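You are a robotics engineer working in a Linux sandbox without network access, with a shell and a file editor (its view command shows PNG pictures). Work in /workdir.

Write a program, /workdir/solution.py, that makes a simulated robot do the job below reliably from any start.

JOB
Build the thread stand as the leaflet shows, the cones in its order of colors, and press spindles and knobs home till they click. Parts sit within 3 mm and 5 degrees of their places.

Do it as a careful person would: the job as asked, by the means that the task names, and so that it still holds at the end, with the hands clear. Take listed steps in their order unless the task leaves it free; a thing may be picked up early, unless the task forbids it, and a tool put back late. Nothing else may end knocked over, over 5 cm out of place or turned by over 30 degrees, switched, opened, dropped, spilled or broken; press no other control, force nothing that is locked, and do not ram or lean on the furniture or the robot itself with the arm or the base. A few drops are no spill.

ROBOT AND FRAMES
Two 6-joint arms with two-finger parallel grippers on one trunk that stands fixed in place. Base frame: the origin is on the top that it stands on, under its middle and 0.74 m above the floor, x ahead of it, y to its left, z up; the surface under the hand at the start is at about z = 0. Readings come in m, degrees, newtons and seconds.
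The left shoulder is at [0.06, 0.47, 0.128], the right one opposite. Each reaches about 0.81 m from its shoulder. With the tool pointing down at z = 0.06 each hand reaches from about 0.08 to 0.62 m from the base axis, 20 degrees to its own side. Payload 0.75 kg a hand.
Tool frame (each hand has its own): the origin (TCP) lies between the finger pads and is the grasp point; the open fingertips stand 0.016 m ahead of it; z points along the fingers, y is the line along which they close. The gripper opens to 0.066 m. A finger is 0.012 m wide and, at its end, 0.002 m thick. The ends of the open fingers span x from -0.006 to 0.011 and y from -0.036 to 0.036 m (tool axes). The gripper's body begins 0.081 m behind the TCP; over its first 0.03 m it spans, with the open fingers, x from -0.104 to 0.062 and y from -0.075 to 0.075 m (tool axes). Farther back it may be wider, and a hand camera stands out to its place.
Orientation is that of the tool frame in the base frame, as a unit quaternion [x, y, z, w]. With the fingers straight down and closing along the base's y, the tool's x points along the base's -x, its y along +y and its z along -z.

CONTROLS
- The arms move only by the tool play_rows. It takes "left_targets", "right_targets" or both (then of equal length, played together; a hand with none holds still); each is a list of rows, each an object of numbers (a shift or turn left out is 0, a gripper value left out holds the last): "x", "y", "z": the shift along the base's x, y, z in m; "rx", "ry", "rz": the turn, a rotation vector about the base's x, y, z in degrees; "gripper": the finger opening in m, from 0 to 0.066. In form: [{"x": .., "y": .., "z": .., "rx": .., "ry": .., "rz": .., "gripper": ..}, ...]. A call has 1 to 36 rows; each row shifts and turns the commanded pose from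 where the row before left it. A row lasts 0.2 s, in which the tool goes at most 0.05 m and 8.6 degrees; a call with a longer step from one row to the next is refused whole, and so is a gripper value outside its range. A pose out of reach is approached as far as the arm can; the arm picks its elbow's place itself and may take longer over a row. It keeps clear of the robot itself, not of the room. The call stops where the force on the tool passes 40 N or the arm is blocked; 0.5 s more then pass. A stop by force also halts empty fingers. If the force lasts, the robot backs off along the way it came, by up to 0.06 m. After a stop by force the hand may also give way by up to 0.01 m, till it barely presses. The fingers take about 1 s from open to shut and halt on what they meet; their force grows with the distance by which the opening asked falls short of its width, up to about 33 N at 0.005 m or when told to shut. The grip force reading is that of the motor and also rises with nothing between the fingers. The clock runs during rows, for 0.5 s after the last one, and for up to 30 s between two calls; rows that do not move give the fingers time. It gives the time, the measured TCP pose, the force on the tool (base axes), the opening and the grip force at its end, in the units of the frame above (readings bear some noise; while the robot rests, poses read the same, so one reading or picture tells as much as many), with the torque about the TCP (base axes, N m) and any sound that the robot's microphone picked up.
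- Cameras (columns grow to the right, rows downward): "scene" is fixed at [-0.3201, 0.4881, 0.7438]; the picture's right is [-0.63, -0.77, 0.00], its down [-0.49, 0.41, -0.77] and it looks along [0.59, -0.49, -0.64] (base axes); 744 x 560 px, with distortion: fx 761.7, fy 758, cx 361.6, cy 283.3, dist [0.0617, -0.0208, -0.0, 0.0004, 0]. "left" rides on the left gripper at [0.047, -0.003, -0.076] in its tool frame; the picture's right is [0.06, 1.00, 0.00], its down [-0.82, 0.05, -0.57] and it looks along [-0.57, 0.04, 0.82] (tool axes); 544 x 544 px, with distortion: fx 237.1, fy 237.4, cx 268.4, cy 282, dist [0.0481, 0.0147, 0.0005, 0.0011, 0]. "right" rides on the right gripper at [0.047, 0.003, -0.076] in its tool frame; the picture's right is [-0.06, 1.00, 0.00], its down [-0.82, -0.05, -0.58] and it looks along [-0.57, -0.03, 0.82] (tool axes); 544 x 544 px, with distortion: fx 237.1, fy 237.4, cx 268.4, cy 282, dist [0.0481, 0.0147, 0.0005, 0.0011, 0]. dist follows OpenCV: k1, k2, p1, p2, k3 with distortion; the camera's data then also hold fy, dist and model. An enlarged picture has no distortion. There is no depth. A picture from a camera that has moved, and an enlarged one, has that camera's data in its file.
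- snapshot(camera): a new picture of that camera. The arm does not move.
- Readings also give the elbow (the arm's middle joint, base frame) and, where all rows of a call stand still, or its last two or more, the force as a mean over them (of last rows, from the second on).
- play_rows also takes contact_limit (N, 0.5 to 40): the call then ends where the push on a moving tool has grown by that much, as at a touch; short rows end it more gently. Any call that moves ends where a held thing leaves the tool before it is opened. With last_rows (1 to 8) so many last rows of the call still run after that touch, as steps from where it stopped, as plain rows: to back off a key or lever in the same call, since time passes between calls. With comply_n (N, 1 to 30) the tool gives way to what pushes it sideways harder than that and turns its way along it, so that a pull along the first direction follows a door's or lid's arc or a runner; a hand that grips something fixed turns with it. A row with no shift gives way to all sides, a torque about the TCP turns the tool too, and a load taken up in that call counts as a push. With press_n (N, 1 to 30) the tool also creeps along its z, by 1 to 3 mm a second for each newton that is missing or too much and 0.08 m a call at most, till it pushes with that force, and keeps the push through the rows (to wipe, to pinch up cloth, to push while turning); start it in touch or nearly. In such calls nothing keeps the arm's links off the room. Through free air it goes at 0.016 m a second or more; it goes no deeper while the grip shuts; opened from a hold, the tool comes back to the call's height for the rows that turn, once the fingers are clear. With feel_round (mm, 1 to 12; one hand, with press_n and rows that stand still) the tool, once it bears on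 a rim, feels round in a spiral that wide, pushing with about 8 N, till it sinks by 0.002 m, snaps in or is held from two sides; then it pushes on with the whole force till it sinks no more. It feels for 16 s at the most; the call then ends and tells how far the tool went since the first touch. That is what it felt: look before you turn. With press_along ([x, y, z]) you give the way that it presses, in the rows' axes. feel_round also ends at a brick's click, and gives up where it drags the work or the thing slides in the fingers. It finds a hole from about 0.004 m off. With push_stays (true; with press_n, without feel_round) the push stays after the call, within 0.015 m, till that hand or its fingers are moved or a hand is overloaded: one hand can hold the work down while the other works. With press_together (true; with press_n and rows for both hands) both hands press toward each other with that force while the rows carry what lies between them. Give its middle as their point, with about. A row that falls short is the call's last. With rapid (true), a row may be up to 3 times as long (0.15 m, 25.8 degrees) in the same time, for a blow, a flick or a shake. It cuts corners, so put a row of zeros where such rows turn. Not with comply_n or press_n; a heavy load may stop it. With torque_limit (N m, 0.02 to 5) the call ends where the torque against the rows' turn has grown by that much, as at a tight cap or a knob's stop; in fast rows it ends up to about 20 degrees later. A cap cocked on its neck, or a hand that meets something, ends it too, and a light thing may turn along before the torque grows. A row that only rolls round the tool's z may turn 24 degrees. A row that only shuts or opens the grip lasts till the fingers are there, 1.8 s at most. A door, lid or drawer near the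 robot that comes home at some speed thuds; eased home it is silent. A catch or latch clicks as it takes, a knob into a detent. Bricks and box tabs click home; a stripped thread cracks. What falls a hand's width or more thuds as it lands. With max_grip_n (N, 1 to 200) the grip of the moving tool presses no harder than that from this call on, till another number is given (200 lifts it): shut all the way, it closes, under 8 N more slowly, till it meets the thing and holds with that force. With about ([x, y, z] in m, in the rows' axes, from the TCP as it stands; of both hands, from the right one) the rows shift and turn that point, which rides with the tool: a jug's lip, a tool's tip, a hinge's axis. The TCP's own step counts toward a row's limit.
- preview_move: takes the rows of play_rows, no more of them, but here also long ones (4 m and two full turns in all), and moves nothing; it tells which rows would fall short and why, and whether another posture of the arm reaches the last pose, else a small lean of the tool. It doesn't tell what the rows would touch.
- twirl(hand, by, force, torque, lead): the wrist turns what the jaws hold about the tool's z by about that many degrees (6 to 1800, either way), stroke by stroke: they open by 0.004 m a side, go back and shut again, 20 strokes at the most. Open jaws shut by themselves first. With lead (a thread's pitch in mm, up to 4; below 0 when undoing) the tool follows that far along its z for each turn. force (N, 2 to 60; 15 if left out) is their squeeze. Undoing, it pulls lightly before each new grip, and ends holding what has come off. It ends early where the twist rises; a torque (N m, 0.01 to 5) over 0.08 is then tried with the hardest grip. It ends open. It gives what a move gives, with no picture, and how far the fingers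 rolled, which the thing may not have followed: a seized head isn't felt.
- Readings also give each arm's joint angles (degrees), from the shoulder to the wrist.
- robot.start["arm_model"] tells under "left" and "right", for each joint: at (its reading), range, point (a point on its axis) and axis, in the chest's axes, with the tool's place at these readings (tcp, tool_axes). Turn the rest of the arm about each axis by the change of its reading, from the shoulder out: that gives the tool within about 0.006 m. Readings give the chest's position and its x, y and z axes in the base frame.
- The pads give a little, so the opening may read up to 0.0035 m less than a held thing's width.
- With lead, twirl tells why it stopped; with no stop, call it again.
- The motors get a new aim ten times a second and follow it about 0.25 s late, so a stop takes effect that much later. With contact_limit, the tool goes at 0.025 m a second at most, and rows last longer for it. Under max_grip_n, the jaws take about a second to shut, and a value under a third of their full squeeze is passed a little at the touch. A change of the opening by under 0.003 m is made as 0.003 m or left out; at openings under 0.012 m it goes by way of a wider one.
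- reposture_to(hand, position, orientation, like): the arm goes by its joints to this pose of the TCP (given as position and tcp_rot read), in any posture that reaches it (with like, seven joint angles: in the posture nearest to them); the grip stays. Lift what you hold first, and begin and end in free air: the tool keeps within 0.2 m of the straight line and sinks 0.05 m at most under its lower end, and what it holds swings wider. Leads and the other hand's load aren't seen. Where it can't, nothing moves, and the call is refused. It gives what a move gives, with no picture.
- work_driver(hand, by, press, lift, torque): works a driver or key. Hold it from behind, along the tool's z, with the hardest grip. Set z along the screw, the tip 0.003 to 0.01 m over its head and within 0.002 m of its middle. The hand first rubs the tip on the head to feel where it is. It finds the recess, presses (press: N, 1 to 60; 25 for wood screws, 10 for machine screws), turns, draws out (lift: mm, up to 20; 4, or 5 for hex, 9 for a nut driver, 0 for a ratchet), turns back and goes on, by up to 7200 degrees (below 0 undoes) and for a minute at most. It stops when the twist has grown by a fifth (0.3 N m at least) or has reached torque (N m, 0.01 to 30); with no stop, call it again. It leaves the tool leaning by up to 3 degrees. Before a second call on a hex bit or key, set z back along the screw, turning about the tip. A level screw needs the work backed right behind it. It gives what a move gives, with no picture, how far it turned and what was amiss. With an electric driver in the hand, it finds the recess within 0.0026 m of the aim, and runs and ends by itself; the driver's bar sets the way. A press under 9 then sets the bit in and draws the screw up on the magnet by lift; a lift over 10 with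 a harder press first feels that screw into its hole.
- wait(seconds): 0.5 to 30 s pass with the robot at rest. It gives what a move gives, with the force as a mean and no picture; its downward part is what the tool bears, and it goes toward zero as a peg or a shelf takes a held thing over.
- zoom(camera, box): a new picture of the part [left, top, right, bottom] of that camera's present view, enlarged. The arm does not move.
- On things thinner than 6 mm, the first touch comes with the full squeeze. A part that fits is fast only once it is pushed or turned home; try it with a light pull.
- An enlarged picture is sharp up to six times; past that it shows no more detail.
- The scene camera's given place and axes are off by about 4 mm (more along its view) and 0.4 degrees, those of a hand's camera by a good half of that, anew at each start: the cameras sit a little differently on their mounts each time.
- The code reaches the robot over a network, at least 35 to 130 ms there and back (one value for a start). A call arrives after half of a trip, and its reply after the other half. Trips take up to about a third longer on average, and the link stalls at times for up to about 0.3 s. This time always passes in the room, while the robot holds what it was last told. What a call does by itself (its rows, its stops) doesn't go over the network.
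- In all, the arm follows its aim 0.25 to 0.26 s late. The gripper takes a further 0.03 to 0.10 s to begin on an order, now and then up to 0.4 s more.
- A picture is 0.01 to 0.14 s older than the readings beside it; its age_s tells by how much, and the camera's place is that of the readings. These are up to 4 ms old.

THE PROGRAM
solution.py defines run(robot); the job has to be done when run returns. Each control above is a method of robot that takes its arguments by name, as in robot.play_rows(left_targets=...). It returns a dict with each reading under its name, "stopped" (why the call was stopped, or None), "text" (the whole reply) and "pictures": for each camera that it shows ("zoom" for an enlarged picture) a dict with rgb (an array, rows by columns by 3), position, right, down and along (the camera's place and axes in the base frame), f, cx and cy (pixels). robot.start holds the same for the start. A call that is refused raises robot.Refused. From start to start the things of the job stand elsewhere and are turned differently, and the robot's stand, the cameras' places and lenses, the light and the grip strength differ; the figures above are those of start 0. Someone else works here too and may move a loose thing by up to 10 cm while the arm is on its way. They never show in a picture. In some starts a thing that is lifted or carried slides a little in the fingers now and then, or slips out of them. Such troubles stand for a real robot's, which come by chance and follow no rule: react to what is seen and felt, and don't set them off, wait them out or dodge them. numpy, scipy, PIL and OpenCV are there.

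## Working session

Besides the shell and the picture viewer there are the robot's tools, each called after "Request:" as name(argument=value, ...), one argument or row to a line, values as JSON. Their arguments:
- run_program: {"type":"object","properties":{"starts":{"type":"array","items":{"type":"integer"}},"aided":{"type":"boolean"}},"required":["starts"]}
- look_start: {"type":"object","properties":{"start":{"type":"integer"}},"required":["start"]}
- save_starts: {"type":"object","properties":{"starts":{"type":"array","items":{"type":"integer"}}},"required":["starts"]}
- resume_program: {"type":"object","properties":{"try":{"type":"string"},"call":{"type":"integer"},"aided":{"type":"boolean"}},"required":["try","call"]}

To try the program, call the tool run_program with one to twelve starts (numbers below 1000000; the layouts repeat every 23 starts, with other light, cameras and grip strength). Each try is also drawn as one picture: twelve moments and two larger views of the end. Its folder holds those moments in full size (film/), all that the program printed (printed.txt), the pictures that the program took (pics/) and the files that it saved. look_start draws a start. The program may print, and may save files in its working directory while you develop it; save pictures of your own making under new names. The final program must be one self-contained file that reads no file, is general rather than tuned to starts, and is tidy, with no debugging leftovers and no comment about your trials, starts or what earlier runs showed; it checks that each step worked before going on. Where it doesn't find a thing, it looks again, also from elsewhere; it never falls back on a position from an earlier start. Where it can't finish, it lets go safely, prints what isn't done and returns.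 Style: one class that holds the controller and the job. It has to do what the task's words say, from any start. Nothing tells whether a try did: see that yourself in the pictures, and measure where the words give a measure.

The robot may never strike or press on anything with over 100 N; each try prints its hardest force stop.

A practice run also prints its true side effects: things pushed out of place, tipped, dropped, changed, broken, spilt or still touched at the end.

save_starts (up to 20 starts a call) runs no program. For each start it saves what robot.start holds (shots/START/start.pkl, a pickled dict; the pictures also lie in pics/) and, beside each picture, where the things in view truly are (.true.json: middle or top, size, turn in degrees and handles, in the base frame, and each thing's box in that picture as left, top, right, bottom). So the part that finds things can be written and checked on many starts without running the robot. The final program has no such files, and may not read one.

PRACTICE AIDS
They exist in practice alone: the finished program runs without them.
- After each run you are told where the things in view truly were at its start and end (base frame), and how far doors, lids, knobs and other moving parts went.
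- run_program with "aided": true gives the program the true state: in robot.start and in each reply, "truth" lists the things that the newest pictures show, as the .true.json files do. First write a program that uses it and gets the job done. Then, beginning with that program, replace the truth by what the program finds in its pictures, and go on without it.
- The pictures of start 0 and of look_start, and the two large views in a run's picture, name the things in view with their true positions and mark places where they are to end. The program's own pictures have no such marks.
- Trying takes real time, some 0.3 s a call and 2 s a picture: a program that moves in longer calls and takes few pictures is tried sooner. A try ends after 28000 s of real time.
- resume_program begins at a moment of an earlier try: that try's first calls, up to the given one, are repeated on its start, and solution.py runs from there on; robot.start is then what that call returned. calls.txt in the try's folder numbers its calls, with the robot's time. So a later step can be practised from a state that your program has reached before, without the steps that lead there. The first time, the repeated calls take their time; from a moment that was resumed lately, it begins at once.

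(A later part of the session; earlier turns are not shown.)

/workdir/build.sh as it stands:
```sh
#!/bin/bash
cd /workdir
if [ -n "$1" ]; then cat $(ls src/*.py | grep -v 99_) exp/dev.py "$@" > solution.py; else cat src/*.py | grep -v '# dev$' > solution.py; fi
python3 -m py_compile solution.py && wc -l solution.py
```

```bash
cd /workdir && cat src/75_handle.py
```

```text
    # ---- Measuring parts

    def close_up(self, hand, balls):
        return self.look(hand, np.concatenate([balls[:, :3] + balls[:, 3:] * way for way in np.r_[np.eye(3), -np.eye(3)]]))

    def measure(self, name, views, spread, pivot=(0, 0, 0), reach=0.004, least=0.35, shifts=()):
        """Fits a thing to the views near where the map has it, or at one of the shifts from there if that fits clearly better.

        Notes the pose, and tells whether the thing was found."""
        thing = self.things[name]
        fit, *others = (fit_pose(views, thing.kind, shifted(self.pose(name), shift), spread, (reach, reach / 2, 0.001, 0.0005), pivot, self.screen(name))
                        for shift in (0, *shifts))
        fit = max((other for other in others if other.count > fit.count + 8 and other.share > fit.share + 0.1), key=lambda other: other.count, default=fit)
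        LOG("  measure", name, round(fit.share, 2), fit.count, (carry(fit.pose, pivot) - carry(self.pose(name), pivot)) * 1e3, np.degrees(fit.pose[:2, 2]), np.sqrt(np.diag(fit.cover))[:3] * 1e3)  # dev
        found = fit.share > least and fit.count > 55 * least
        if found:
            self.note(name, fit.pose, thing.on)
        return found

    def locate(self, hand, name):
        """Measures where a part is, from close by; one on its side may have rolled. It counts as lost if it is not there."""
        thing, upward = self.things[name], np.abs(self.pose(name)[2, :3])
        rolls = np.outer((-0.02, -0.01, 0.01, 0.02), unit(np.cross(UP, self.pose(name)[:3, 2]))) if upward[2] < 0.7 else ()
        swing = 0.003 + 0.007 * (thing.kind in RODS) + 0.04 * upward
        spread = np.r_[0.004 - 0.0025 * upward, swing * (1, 1, thing.kind == "bar")]
        pivot = GRIP[thing.kind].heights[0] if upward[2] > 0.7 else ROLLER[thing.kind][0]
        view = self.close_up(hand, self.balls([name]) + (0, 0, 0, 0.01 * (upward[2] < 0.7)))
        thing.lost = not self.measure(name, [view], spread, pivot * UP, 0.005, 0.18 if thing.stray else 0.3, rolls)
        return not thing.lost

    def measure_hold(self, hand):
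        """Measures how the held part sits in the fingers, where it may have slid or swung; tells whether it was seen."""
        name, width = self.held(hand), self.width(hand)
        thing, grip = self.things[name], GRIP[self.things[name].kind]
        if width < 0.3 * grip.width:
            return False
        view = self.close_up(hand, self.balls([name]) + (0, 0, 0, 0.008))
        pivot, best, best_score = carry(inverse(thing.local), TIP - grip.depth * UP), None, 0.25
        spread = (0.002, 0.0007, 0.003, 0.015, 0.05, 0.02 * (name == "bar"))
        squash = min(1.0, (width + 0.001) / grip.width) if grip.pinch else 1.0
        for doubt, T in hold_changes(thing.kind, view.tool @ thing.local, pivot):
            if best_score + doubt > 0.68:
                break
            fit = fit_pose([view], thing.kind, T, spread, (0.003, 0.0015, 0.0007, 0.0005), pivot, squash=squash)
            if fit.share - doubt > best_score and fit.count > 20:
                best, best_score = fit, fit.share - doubt
        LOG("  hold", name, "unseen") if best is None else LOG("  hold", name, round(best.share, 2), best.count, "moved", (inverse(view.tool) @ best.pose - thing.local)[:3, 3] * 1e3, np.degrees((inverse(view.tool) @ best.pose - thing.local)[:3, 2]), "w", round(self.width(hand) * 1e3, 1))  # dev
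        if best:
            thing.local = inverse(view.tool) @ best.pose
        return best is not None

    def check_hold(self, hand):
        if not self.measure_hold(hand):
            raise RuntimeError(f"the {self.held(hand)} is not seen in the fingers")

    def slid(self, name, hold):
        """How far any point of a held part has moved since it was held so."""
        points = BALLS[self.things[name].kind][:, :3]
        return np.linalg.norm(carry(self.things[name].local, points) - carry(hold, points), axis=1).max()

    def measure_base(self, views, hole):
        """Measures the base afresh, true above all at that hole; tells whether it was seen."""
        at = np.array([HOLE_X[hole], 0, 0])
        self.things["base"].local[2, 3] = BASE_TOP
        slides = np.outer((-0.03, -0.02, -0.01, 0.01, 0.02, 0.03), self.pose("base")[:3, 0])
        seen = self.measure("base", views, (0.003, 0.003, 0.0008, 0.003, 0.003, 0.01), at, shifts=slides)
        R = turn_z(yaw_of(self.pose("base")))
        self.things["base"].local = frame(carry(self.pose("base"), at) - R @ at, R)
        return seen

    def rod_in(self, hole):
        return self.part_at("spindle", hole) or self.part_at("post", hole)

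    def top(self, name):
        """The middle of a turned part's top, in its own frame."""
        return TURNED[self.things[name].kind].outline[-1][0] / 1000 * UP

    def find_mouth(self, hand, hole, wide):
        """Measures the point at which a part enters: the hole's mouth, or the top of the rod in it, which may lean."""
        rod = self.rod_in(hole)
        mouth = carry(self.pose("base"), (HOLE_X[hole], 0, 0))
        view = self.close_up(hand, self.balls([rod]) + (0, 0, 0, 0.012) if rod else np.array([[*mouth, 0.03]]))
        seen = self.measure_base([wide, view], hole)
        if rod:
            self.note(rod, frame(self.seat(self.things[rod].kind, hole)[:3, 3], self.pose(rod)[:3, :3]), "base")
            if self.measure(rod, [view], (0.0004, 0.0004, 0.0004, 0.012, 0.012, 0), least=0.25) or (seen and self.things[rod].home):
                return carry(self.pose(rod), self.top(rod))
        if not seen:
            self.things["base"].lost = True
            raise RuntimeError("the base is not where it was")
        if rod:
            self.lose(rod)
            raise RuntimeError(f"the {rod} is not seen in its hole")
        return carry(self.pose("base"), (HOLE_X[hole], 0, 0))

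    def front_post(self, R):
        """The hole of the post that lies ahead of a hand that holds the bar with these axes."""
        return 5 * int(R[:, 0] @ self.pose("base")[:3, 0] < 0)

    def measure_rear_post(self, hand, R):
        """Carries the bar past the post that will be out of sight behind the hand, and measures that post."""
        hole = 5 - self.front_post(R)
        tip = carry(self.pose(self.rod_in(hole)), self.top(self.rod_in(hole)))
        goal = frame(tip - R @ (self.arm[hand].mount[:3, 3] + (-0.03, 0.045 * np.sign(R[0, 1]), 0.16)), R)
        if self.strain(hand, goal) < 20:
            self.travel(hand, goal, rest=3)
            self.find_mouth(hand, hole, self.look(hand))

    def claim_seat(self, name):
        """Notes a part as seated if it sits at a free seat that it may have; tells whether it does."""
        thing, catch = self.things[name], SEAT[self.things[name].kind].catch
        for hole in self.holes(thing.kind):
            off = inverse(self.seat(thing.kind, hole)) @ self.pose(name)
            straight = off[2, 2] > np.cos(np.radians(1.3 if thing.kind == "post" else 5)) and (name != "bar" or abs(off[1, 0]) < 0.03)
            if (straight and np.hypot(*off[:2, 3]) < 0.005 and abs(off[2, 3] - catch) < 0.0027 + catch
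                    and name in self.candidates(thing.kind, hole) and not self.part_at(thing.kind, hole)):
                self.note(name, self.pose(name), "base")
                thing.hole, thing.stray = hole, False
                return True
        return False

    # ---- Handling parts

    def layout(self):
        return np.array([np.zeros(3) if thing.lost else self.pose(name)[:3, 3] for name, thing in self.things.items() if thing.on not in HANDS])

    def unmoved(self, layout):
        return np.abs(self.layout() - layout).max() < 0.006

    def pick(self, grasp):
        """Takes a part and lifts it; does nothing more once things turn out to have been moved."""
        hand, name = grasp.hand, grasp.name
        thing, grip = self.things[name], GRIP[self.things[name].kind]
        LOG("pick", name, hand, "lean %.0f" % np.degrees(np.arccos(np.clip(-grasp.hold[2, 2], -1, 1))), "cost %.1f" % grasp.total, "" if grasp.stop is None else f"stop {grasp.stop[:3, 3] * 1e3} {grasp.stop[:3, 2]}", "gape", grasp.gape, np.array(grasp.out).ravel() * 1e3)  # dev
        self.note(name, grasp.pose, thing.on)
        layout = self.layout()

        def goal(back):
            return self.pose(name) @ inverse(grasp.hold) @ frame((0, 0, -back))

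        def still_there():
            found = self.locate(hand, name)
            self.notice([self.look(hand)])
            return found and not self.claim_seat(name) and self.unmoved(layout)

        self.park(HANDS[hand == "left"])
        self.travel(hand, grasp.watch, opening=grasp.gape, rest=3)
        if not still_there():
            return
        if np.linalg.norm(goal(grasp.back)[:3, 3] - grasp.watch[:3, 3]) > 0.015:
            self.glide(hand, goal(grasp.back), 0.09, rest=2)
            if not still_there():
                return
        self.settle(hand, goal(grasp.back - 0.004), TIP, 0.0012)
        self.glide(hand, goal(0), 0.04)
        self.settle(hand, goal(0), TIP, 0.001, 4)
        LOG("  at grasp", self.miss(hand, goal(0), TIP) * 1e3)  # dev
        if np.linalg.norm(self.miss(hand, goal(0), TIP)) > 0.006:
            self.glide(hand, goal(grasp.back), 0.06)
            raise RuntimeError(f"the {hand} hand did not reach the {name}")
        width = self.pinch(hand, grip.pinch) if grip.pinch else self.grip(hand, 0)
        LOG("  width", width * 1e3, self.state[hand + "_finger_force"])  # dev
        if not -0.005 < width - grip.width < 0.003:
            self.let_go(hand, grasp.gape, grasp.back)
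            self.lose(name)
            raise RuntimeError(f"the fingers missed the {name}")
        T = self.tool(hand)
        hold = inverse(T) @ self.pose(name)
        if thing.kind in TURNED:
            hold = hold @ frame(R=turn_z(np.arctan2(-hold[1, 0], hold[1, 1])))
        hold[1, 3] -= carry(hold, (0, 0, carry(inverse(hold), TIP)[2]))[1]
        thing.on, thing.local, self.offers = hand, hold, 0
        for shift in grasp.out:
            self.glide(hand, shifted(T, shift), 0.04, rest=2)
        planned = bottom(self.balls([name]))
        self.check_hold(hand)
        sunk = planned - bottom(self.balls([name]))
        if sunk > 0.008:
            self.glide(hand, shifted(self.tool(hand), sunk * UP), 0.04)

    def let_go(self, hand, opening, back):
        self.grip(hand, min(opening, OPEN))
        self.glide(hand, self.tool(hand) @ frame((0, 0, -back)), 0.06, rest=1)

    def upright(self, hand, R):
        """The tool axes nearest to R in which the held part stands straight."""
        return turn(np.cross(R @ self.things[self.held(hand)].local[:3, 2], UP)) @ R

    def set_down(self, hand, pose):
        """Sets the held part down on the table, unless the place turns out to be taken or the hold to have changed."""
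        name, layout = self.held(hand), self.layout()
        thing = self.things[name]
        planned, goal = thing.local, self.setting(hand, name, thing.local, pose).tool
        LOG("set down", name, pose[:3, 3] * 1e3, pose[:3, 2])  # dev
        if goal is None:
            return
        self.travel(hand, shifted(goal, CRUISE * UP), rest=2)
        self.notice([self.look(hand)])
        seen = self.measure_hold(hand)
        if self.unmoved(layout) and self.slid(name, planned) < 0.004:
            goal = goal @ planned @ inverse(thing.local)
            self.glide(hand, shifted(goal, 0.008 * UP), 0.07 if seen else 0.02, touching=not seen)
            if seen and np.linalg.norm(self.miss(hand, goal, TIP)) > 0.018:
                self.shunned.append(goal)
                raise RuntimeError(f"the {hand} hand did not reach the table")
            self.glide(hand, shifted(goal, -0.002 * UP), 0.02, touching=True)
            LOG("  down at", self.pose(name)[:3, 3] * 1e3)  # dev
            back = self.backing(thing.kind, thing.local)
            self.note(name, shifted(self.pose(name), (pose[2, 3] - self.pose(name)[2, 3]) * UP))
            thing.stray = pose[2, 2] < 0.99 or thing.kind in (*RODS, "bar")
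            self.let_go(hand, GRIP[thing.kind].width + 0.012, back)
            if not self.locate(hand, name):
                self.lose(name)

    def put_away(self, hand):
        """Sets the held part down at any bare place: at rest if that can be done, else as it hangs in the fingers."""
        name = self.held(hand)
        thing = self.things[name]
        hanging = [resting_pose(thing.kind, spot, tool_axes(heading) @ thing.local[:3, :3])
                   for spot in self.free_spots(name, [hand]) for heading in np.radians(np.arange(0, 360, 60))]
        for poses in (self.stops(name, [hand], lying=True), hanging):
            setting = min((self.setting(hand, name, thing.local, pose) for pose in poses), key=lambda setting: setting.cost, default=None)
            if setting and setting.tool is not None:
                return self.set_down(hand, setting.pose)
        raise RuntimeError(f"no way to set the {name} down")

    def alignment(self, hand, hole, R, wide):
        """The tool frame, turned about as R, at which the held part begins to enter, and its points that do."""
        name, R = self.held(hand), self.upright(hand, R)
        hold = self.things[name].local
        if name != "bar":
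            return frame(self.find_mouth(hand, hole, wide) - R @ hold[:3, 3], R), hold[None, :3, 3]
        self.find_mouth(hand, self.front_post(R), wide)
        posts = [self.rod_in(hole) for hole in (0, 5)]
        tips = np.array([carry(self.pose(post), self.top(post)) for post in posts])
        if abs(np.linalg.norm(tips[1] - tips[0]) - np.ptp(HOLE_X)) > 0.0045:
            self.lose(min(posts, key=lambda post: self.pose(post)[2, 2]))
            raise RuntimeError("a post leans too far for the bar")
        along, wanted = R @ hold[:3, 0], unit(tips[1] - tips[0])
        R = turn_z(np.cross(along, wanted)[2] / (along @ wanted)) @ R
        return frame(tips.mean(0) - R @ hold[:3, 3], R), carry(hold, np.outer(HOLE_X[::5], (1, 0, 0)))

    def enter(self, hand, goal, feet):
        """Brings the feet down just past the goal frame, on the arc along which the shoulder alone moves them; tells whether they went in."""
        thing, shoulder = self.things[self.held(hand)], self.arm[hand].shoulder
        hold, reach, axis = thing.local, carry(goal, feet).mean(0) - shoulder, turn_z(arm_angles(shoulder, goal)[0])[:, 1]
        stride, deepest = 0.002 if GRIP[thing.kind].pinch else 0.004, 0.008 * np.clip(reach[:2] @ reach[:2] / 0.22, 1, 1.8)

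        def swung(height):
            return frame(shoulder, turn(axis * height / np.cross(axis, reach)[2])) @ frame(-shoulder) @ goal

        self.glide(hand, swung(0.009), 0.04)
        for height in (0.0065, 0.004, 0.002):
            self.steer(hand, swung(height), feet)
        astray, lag = True, 0.0
        trace = []  # dev
        for _ in range(9):
            if astray:
                self.settle(hand, swung(0.002), feet, 0.0005 + 0.0002 * len(feet))
                trace.append(self.miss(hand, goal, feet).ravel() * 1e3)  # dev
                depth = reached = 0.002
            self.steer(hand, swung(-depth), feet, touching=True)
            miss = self.miss(hand, goal, feet)
            trace.append(miss.ravel() * 1e3)  # dev
            before, reached = reached, miss[:, 2].mean()
            if reached < -0.0015 and thing.kind not in RODS:
                lag = (carry(thing.local @ inverse(hold), feet) - feet) @ goal[2, :3] if self.measure_hold(hand) else np.inf
            entered = reached < -0.0037 and (miss[:, 2] + lag).max() < -0.0025
            if entered or np.max(lag) > 0.002 or (depth >= deepest and reached > before - 0.0003):
                break
            astray = reached > -0.001 and np.hypot(*miss[:, :2].T).max() > 0.0013
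            depth = min(depth + (stride if reached < 0.001 else 0.002), deepest)
        LOG("  try", *np.round(trace, 1), "lag", np.round(lag * 1e3, 1))  # dev
        return entered

    def mate(self, hand, hole, seating):
        """Brings the held part over its hole or rod, feels it in, lowers it and lets go."""
        name, layout = self.held(hand), self.layout()
        thing, seat = self.things[name], SEAT[self.things[name].kind]
        LOG("mate", name, hole, "cost %.1f" % seating.cost, seating.drop)  # dev
        self.offers += 1
        planned, clicks = thing.local, self.clicks
        if name == "bar":
            self.measure_rear_post(hand, seating.tool[:3, :3])
        high = shifted(seating.hover, 0.04 * UP)
        if thing.kind == "post" and self.strain(hand, high) < 20:
            self.travel(hand, high, rest=2)
            self.check_hold(hand)
            if self.slid(name, planned) > 0.008:
                return
        self.travel(hand, seating.hover, rest=3)
        wide = self.look(hand)
        self.notice([wide])
        self.check_hold(hand)
        if not self.unmoved(layout) or self.slid(name, planned) > 0.008:
            return
        hold, (goal, feet) = thing.local, self.alignment(hand, hole, seating.tool[:3, :3], wide)
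        if not self.enter(hand, shifted(goal, self.luck.normal(0, min(0.0003 * self.unrest, 0.001), 3) * (1, 1, 0)), feet):
            self.glide(hand, shifted(goal, HOVER * UP), 0.04)
            raise RuntimeError(f"the {name} did not go in")
        seated = shifted(goal, goal[:3, :3] @ (hold - thing.local)[:3, 3] + (seat.catch + seating.drop - seat.slide) * UP)
        for _ in range(3):
            self.glide(hand, shifted(seated, -0.001 * UP), 0.03, touching=True, rest=1)
            short = self.miss(hand, seated, feet)[:, 2].mean()
            if short < 0.002:
                break
        LOG("  lowered", self.miss(hand, seated, feet).ravel() * 1e3, INFO(self, hand))  # dev
        if thing.kind in RODS and self.clicks == clicks and self.measure_hold(hand):
            short = self.pose(name)[2, 3] - self.seat(thing.kind, hole)[2, 3]
            LOG("  foot short", round(short * 1e3, 1))  # dev
        if short > {"bar": 0.006, "spindle": 0.011, "post": 0.011}.get(thing.kind, np.inf):
            self.glide(hand, shifted(goal, HOVER * UP), 0.02)
            raise RuntimeError(f"the {name} did not go down")
        back = self.backing(thing.kind, thing.local)
        self.note(name, shifted(self.seat(thing.kind, hole), seat.catch * UP))
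        self.let_go(hand, GRIP[thing.kind].width + 0.012, back)
        tilt = 0.01 if thing.kind in RODS else 0.005
        view = self.close_up(hand, self.balls([name]))
        if not (self.measure(name, [view], (0.001, 0.001, 0.003, tilt, tilt, 0.01 * (name == "bar"))) and self.claim_seat(name)):
            self.lose(name)
            raise RuntimeError(f"the {name} is not seen at its seat")
        thing.home = self.clicks > clicks

    def press(self, name):
        """Presses a part home with the tips of the shut fingers, harder and harder till it clicks."""
        thing, top, stances = self.things[name], carry(self.pose(name), self.top(name)), []
        for hand in HANDS:
            frames = [frame(top - R @ TIP, R) for R in (tool_axes(heading) for heading in np.radians(np.arange(0, 360, 12)))]
            cost, T = self.stance(hand, frames, lambda T: [shifted(T, 0.03 * UP)], 0, name)
            stances.append((cost + 10 * np.linalg.norm(top - self.arm[hand].shoulder), hand, T))
        cost, hand, T = min(stances, key=lambda stance: stance[0])
        if T is None:
            raise RuntimeError(f"no way to press the {name}")
        LOG("press", name, hand, "cost %.1f" % cost)  # dev
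        self.park(HANDS[hand == "left"])
        self.travel(hand, shifted(T, 0.03 * UP), opening=0, rest=3)
        wide, layout = self.look(hand), self.layout()
        self.notice([wide])
        if not self.unmoved(layout):
            return
        view = self.close_up(hand, self.balls([name]) + (0, 0, 0, 0.01))
        self.measure_base([wide, view], thing.hole)
        if not self.measure(name, [view], (0.001, 0.001, 0.0015, 0.012, 0.012, 0)):
            self.lose(name)
            raise RuntimeError(f"the {name} is not seen at its seat")
        goal = shifted(T, carry(self.pose(name), self.top(name)) - top)
        top, clicks = carry(goal, TIP), self.clicks
        self.glide(hand, shifted(goal, 0.008 * UP), 0.05)
        self.settle(hand, shifted(goal, 0.003 * UP), TIP, 0.0008)
        self.steer(hand, shifted(goal, -0.002 * UP), TIP, touching=True)
        for force in (12, 22, 28, 33, 38, 43, 48):
            stopped = self.drive(hand, [self.solve(hand, goal)], rest=1, push=(top, -force * UP))
            LOG("  push", force, self.miss(hand, goal, TIP) * 1e3, INFO(self, hand), self.clicks - clicks)  # dev
            if stopped or self.clicks > clicks or np.linalg.norm(self.miss(hand, goal, TIP)) > 0.008:
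                break
        self.drive(hand, [self.solve(hand, goal)], touching=True)
        self.glide(hand, shifted(goal, 0.03 * UP), 0.05, rest=1)
        if self.clicks == clicks:
            raise RuntimeError(f"the {name} did not click")
        thing.home = True
        self.note(name, shifted(self.pose(name), -SEAT[thing.kind].catch * UP), "base")
```

```bash
cd /workdir && cat src/80_job.py src/99_run.py exp/dev.py exp/full.py
```

```text
    # ---- The job

    def holes(self, kind):
        """The holes at which parts of a kind belong, in the order in which they are served."""
        rising = [int(hole) for hole in np.argsort(carry(self.pose("base"), np.outer(HOLE_X, (1, 0, 0)))[:, 1])]
        inner, ends = rising[1:5], rising[::5]
        return {"spindle": inner, "pad": inner[::-1], "cone": inner, "post": ends, "bar": [0], "knob": ends[::-1]}[kind]

    def candidates(self, kind, hole):
        """The parts that may still go to that hole."""
        return [name for name, thing in self.things.items()
                if thing.kind == kind and thing.hole is None and (kind != "cone" or thing.colour == self.order[hole - 1])]

    def part_at(self, kind, hole):
        return next((name for name, thing in self.things.items() if thing.kind == kind and thing.hole == hole), None)

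    def open_steps(self):
        """What is still to do, in the leaflet's order."""
        steps = []
        for kind in ("spindle", "pad", "cone", "post", "bar", "knob"):
            parts = {hole: self.things.get(self.part_at(kind, hole)) for hole in self.holes(kind)}
            steps += [("fit", kind, hole) for hole, part in parts.items() if not part]
            steps += [("press home", kind, hole) for hole, part in parts.items() if SEAT[kind].catch and not (part and part.home)]
        return steps

    def fetch(self, kind, hole):
        """Takes a part for that hole, one that has gone astray first, and sets it down again if it needs another grip."""
        names = [name for name in self.candidates(kind, hole) if not self.things[name].lost]
        for group in ([name for name in names if self.things[name].stray], [name for name in names if not self.things[name].stray]):
            grasp = min(filter(None, (self.plan(name, hole) for name in group)), key=lambda grasp: grasp.total, default=None)
            if grasp:
                try:
                    self.pick(grasp)
                except RuntimeError:
                    self.shunned.append(grasp.tool)
                    raise
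                if grasp.stop is not None and self.held(grasp.hand):
                    self.set_down(grasp.hand, grasp.stop)
                return
        raise RuntimeError(f"no {kind} can be taken")

    def advance(self, action, kind, hole):
        """Makes the next move toward a step; a part that will not go in is set down and taken anew."""
        hand = next(filter(self.held, HANDS), None)
        if hand:
            name = self.held(hand)
            wanted = action == "fit" and name in self.candidates(kind, hole) and self.offers < 10 and not self.things["base"].lost
            seating = self.seating(hand, name, self.things[name].local, hole) if wanted else None
            if seating and seating.cost < np.inf:
                self.mate(hand, hole, seating)
            else:
                self.put_away(hand)
        elif self.missing():
            self.search()
        elif action == "fit":
            self.fetch(kind, hole)
        else:
            self.press(self.part_at(kind, hole))

    def recover(self):
        """Finds out whether a part that was carried is still in the fingers."""
        for hand in filter(self.held, HANDS):
            name = self.held(hand)
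            self.play(hand, [{}] * 4)
            if not self.measure_hold(hand) and self.grip(hand, 0) < 0.004:
                self.note(name, shifted(self.pose(name), -bottom(self.balls([name])) * UP))
                self.lose(name)

    def prepare(self):
        self.find_base()
        self.calibrate()
        CHECKPOINT(self, "calibrated")  # dev
        self.survey()
        CHECKPOINT(self, "surveyed")  # dev

    def build(self):
        """Works through the open steps, with other choices after each trouble."""
        tries = Counter()
        while True:
            step = next((step for step in self.open_steps() if step[0] == "fit" or tries[step] < 5), None)
            if step is None or tries[step] == 30:
                return
            if step[1] == STOP_AT: return  # dev
            if not tries[step]:
                self.unrest = 0.0
            CHECKPOINT(self, step)  # dev
            tries[step] += 1
            try:
                self.advance(*step)
            except RuntimeError as trouble:
                LOG("TROUBLE", trouble)  # dev
                self.unrest += 0.7
                self.recover()

    def lower_and_release(self, hand):
        """Lowers the held part straight down till it bears on something, and lets go."""
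        name = self.held(hand)
        thing = self.things[name]
        back = self.backing(thing.kind, thing.local)
        self.glide(hand, shifted(self.tool(hand), -bottom(self.balls([name])) * UP), 0.02, touching=True, contact_limit=12)
        self.lose(name)
        self.let_go(hand, GRIP[thing.kind].width + 0.012, back)

    def withdraw(self):
        """Sets down what is still held and takes both hands out of the way, open."""
        for hand in sorted(HANDS, key=lambda hand: not self.held(hand)):
            for release in (self.put_away, self.put_away, self.lower_and_release):
                try:
                    if self.held(hand):
                        release(hand)
                    if not self.held(hand):
                        self.park(hand)
                        self.grip(hand, OPEN)
                        break
                except RuntimeError as trouble:
                    print(f"While withdrawing: {trouble}.")

    def run(self):
        try:
            self.prepare()
            self.build()
            undone = [f"{action} the {kind}" + f" at hole {hole + 1} of 6" * (kind != "bar") for action, kind, hole in self.open_steps()]
        except RuntimeError as trouble:
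            undone = [f"build the stand ({trouble})"]
        self.withdraw()
        print("Not done: " + "; ".join(undone) + "." if undone else "The thread stand is built.")


def run(robot):
    ThreadStand(robot).run()


import pickle, time, os
np.set_printoptions(precision=2,suppress=True,linewidth=200)
def pack(v):
    d={k:x for k,x in vars(v).items() if k in ('camera','f','centre','pose','tool','read_joints')}
    d['png']=cv2.imencode('.png',v.colours.astype(np.uint8))[1].tobytes(); d['free']=cv2.imencode('.png',v.free)[1].tobytes()
    return d
def save_state(s,name):
    d={k:v for k,v in vars(s).items() if k not in('robot',)}
    d['state']={k:v for k,v in s.state.items() if k!='pictures'}
    pickle.dump(d,open(name,'wb'))
def load_state(robot,path):
    s=ThreadStand.__new__(ThreadStand); vars(s).update(pickle.load(open(path,'rb'))); s.robot=robot; s.log=[]
    if not hasattr(s,'things'):
        s.things={name: Record(kind=kind, colour=colour, on=None, local=None, lost=True, hole=None, home=False) for name, kind, colour in THINGS}
        s.note('base',s.base); s.order=None; s.clicks=0; s.luck=np.random.default_rng(0); s.unrest=0
    for t in s.things.values():
        if not hasattr(t,'stray'): t.stray=False
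    if not hasattr(s,'shunned'): s.shunned=[]
    if not hasattr(s,'searches'): s.searches=Counter(); s.offers=0
    return s
def resume(robot,run,name='state.pkl'):
    s=load_state(robot,f'/workdir/runs/{run}/{name}'); s.state=robot.start; s.views=[]
    for h,a in s.arm.items():
        if not hasattr(a,'command'): s.rebase(h)
    return s
def snap(s,cam,points=None,border=0.1):
    v=s.look(cam,points,border); s.views.append(pack(v)); pickle.dump(s.views,open('views.pkl','wb')); return v
def around(p,r,h=0): return [np.add(p,d) for d in ((r,0,0),(-r,0,0),(0,r,0),(0,-r,0),(r,0,h),(-r,0,h),(0,r,h),(0,-r,h))]
def info(s,h): 
    st=s.state
    return f"t{st['t']:.1f} p{s.tool(h)[:3,3]*1e3} F{np.array(st[h+'_ft_force'])} w{st[h+'_grip_width']*1e3:.1f} g{st[h+'_finger_force']} stop={st['stopped']}"
def gauge(s,c):
    b=carry(s.base,(0,-.006,0)); a=np.arctan2(b[1],b[0])-np.arctan2(c[1],c[0])
    return lambda *p: turn_z(a)@np.array(p,float)
def fitpart(v,kind,T,spread,reaches=(0.004,0.002,0.001,0.0005),**k):
    return fit_pose(v if isinstance(v,list) else [v],lambda eye:turned_edges(kind,eye),T,spread,reaches,**k)
def extra(s):
    return [l for l in s.state['text'].split('\n') if not l.startswith(('left','right','chest','t:'))]
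STOP_AT=None
VERBOSE=False
DEV=Record(calls=0,t=0,file=None,views={},notes=[])
def LOG(*a):
    line=f"[{DEV.calls} {DEV.t:.0f}s] "+' '.join(map(str,a))
    if DEV.file: DEV.file.write(line+'\n'); DEV.file.flush()
    elif os.environ.get('V'): print(line)
    if a[0] in('TROUBLE','GONE','STOPPED') and not(a[0]=='STOPPED' and 'left the tool' in line): DEV.notes.append(line[:70].replace('TROUBLE the ',''))
def INFO(s,h):
    st=s.state
    return f"F{np.array(st[h+'_ft_force'])} w{st[h+'_grip_width']*1e3:.1f} stop={st['stopped']}"
def CHECKPOINT(s,what):
    if DEV.file and not os.path.exists(f'state_{DEV.calls}.pkl'):
        LOG('checkpoint',what); save_state(s,f'state_{DEV.calls}.pkl'); pickle.dump(DEV.views,open('meta.pkl','wb'))
class Counted:
    def __init__(s,robot): s.r=robot; s.start=robot.start; s.Refused=robot.Refused
    def __getattr__(s,k):
        def call(**kw):
            DEV.calls+=1
            out=getattr(s.r,k)(**kw); DEV.t=out.get('t',DEV.t)
            for l in out['text'].splitlines():
                if l.startswith('heard') and 'snap' not in l: LOG('HEARD',l)
            if out.get('stopped'): LOG('stopped' if 'in row 1 ' in out['stopped'] and 'left the tool' in out['stopped'] and len(list(kw.values())[0])==1 else 'STOPPED',out['stopped'][:70])
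            return out
        return call
def start_dev(robot,run=None,call=0):
    DEV.file=open('log.txt','w'); DEV.calls=call; robot=Counted(robot)
    mv=ThreadStand.make_view
    def make_view(s,camera,picture):
        v=mv(s,camera,picture)
        DEV.views[DEV.calls]=dict({k:x for k,x in vars(v).items() if k in ('camera','f','centre','pose','tool','read_joints')},
            free=cv2.imencode('.png',v.free)[1].tobytes(),things=pickle.dumps(s.things),state={k:x for k,x in s.state.items() if k not in('pictures','truth')})
        return v
    ThreadStand.make_view=make_view
    if run is None: return ThreadStand(robot)
    return resume(robot,run,f'state_{call}.pkl' if os.path.exists(f'/workdir/runs/{run}/state_{call}.pkl') else 'state.pkl')
def finish_dev(s,job):
    import traceback
    t=time.process_time()
    try: job(); msg='finished'
    except RuntimeError as e: msg='GAVE UP: '+str(e)
    except Exception as e: msg=str(e) if type(e).__name__=='Cut' else traceback.format_exc()[-500:]
    LOG(msg); CHECKPOINT(s,'end'); pickle.dump(DEV.views,open('meta.pkl','wb'))
    print('; '.join(DEV.notes[:10])); print(msg,f'calls {DEV.calls} cpu {time.process_time()-t:.0f}')
def run(robot):
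    s=start_dev(robot)
    def job():
        s.prepare(); s.build(); s.withdraw()
        if s.open_steps(): raise RuntimeError(str(s.open_steps()[:2]))
    finish_dev(s,job)
```

```bash
cd /workdir && cp -r src tmp/src_056b && python3 - <<'E'
import glob,re
for f in sorted(glob.glob('src/*.py')):
    s=open(f).read()
    body=s.strip('\n')
    if f.endswith('00_head.py'): pre=''
    elif body.startswith('    '): pre='\n'
    else: pre='\n\n'
    open(f,'w').write(pre+body+'\n')
E
./build.sh && grep -n -B3 -E '^(def unit|def balls_between|def coloured|def edge|class |def run)' solution.py | head -50; ./build.sh exp/full.py
```

```text
1971 solution.py
99-OUTLOOKS = ((0.08, 0.21, 0), (0.25, 0.08, 0), (0.28, 0.31, 0), (0.43, 0.31, 8), (0.39, 0.1, 12))
100-
101-
102:def unit(v):
--
224-    return (axes * (np.cross(point - np.array([shoulder, shoulder, elbow, elbow, wrist, wrist]), force) + moment)).sum(1)
225-
226-
227:def balls_between(a, b, r_a, r_b=None):
--
326-    return ((inside > 0) & (along > 0) & (along - np.sqrt(np.abs(inside)) < far)).any(1)
327-
328-
329:def edge(points, across, along, sign):
--
509-    return best
510-
511-
512:def coloured(view, colour):
--
721-    return shifted(T, (max(r * np.hypot(*R[:2, 2]) - z * R[2, 2] for z, r in TURNED[kind].outline) / 1000 - T[2, 3]) * UP)
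722-
723-
724:class ThreadStand:
--
1967-        print("Not done: " + "; ".join(undone) + "." if undone else "The thread stand is built.")
1968-
1969-
1970:def run(robot):
2086 solution.py
```

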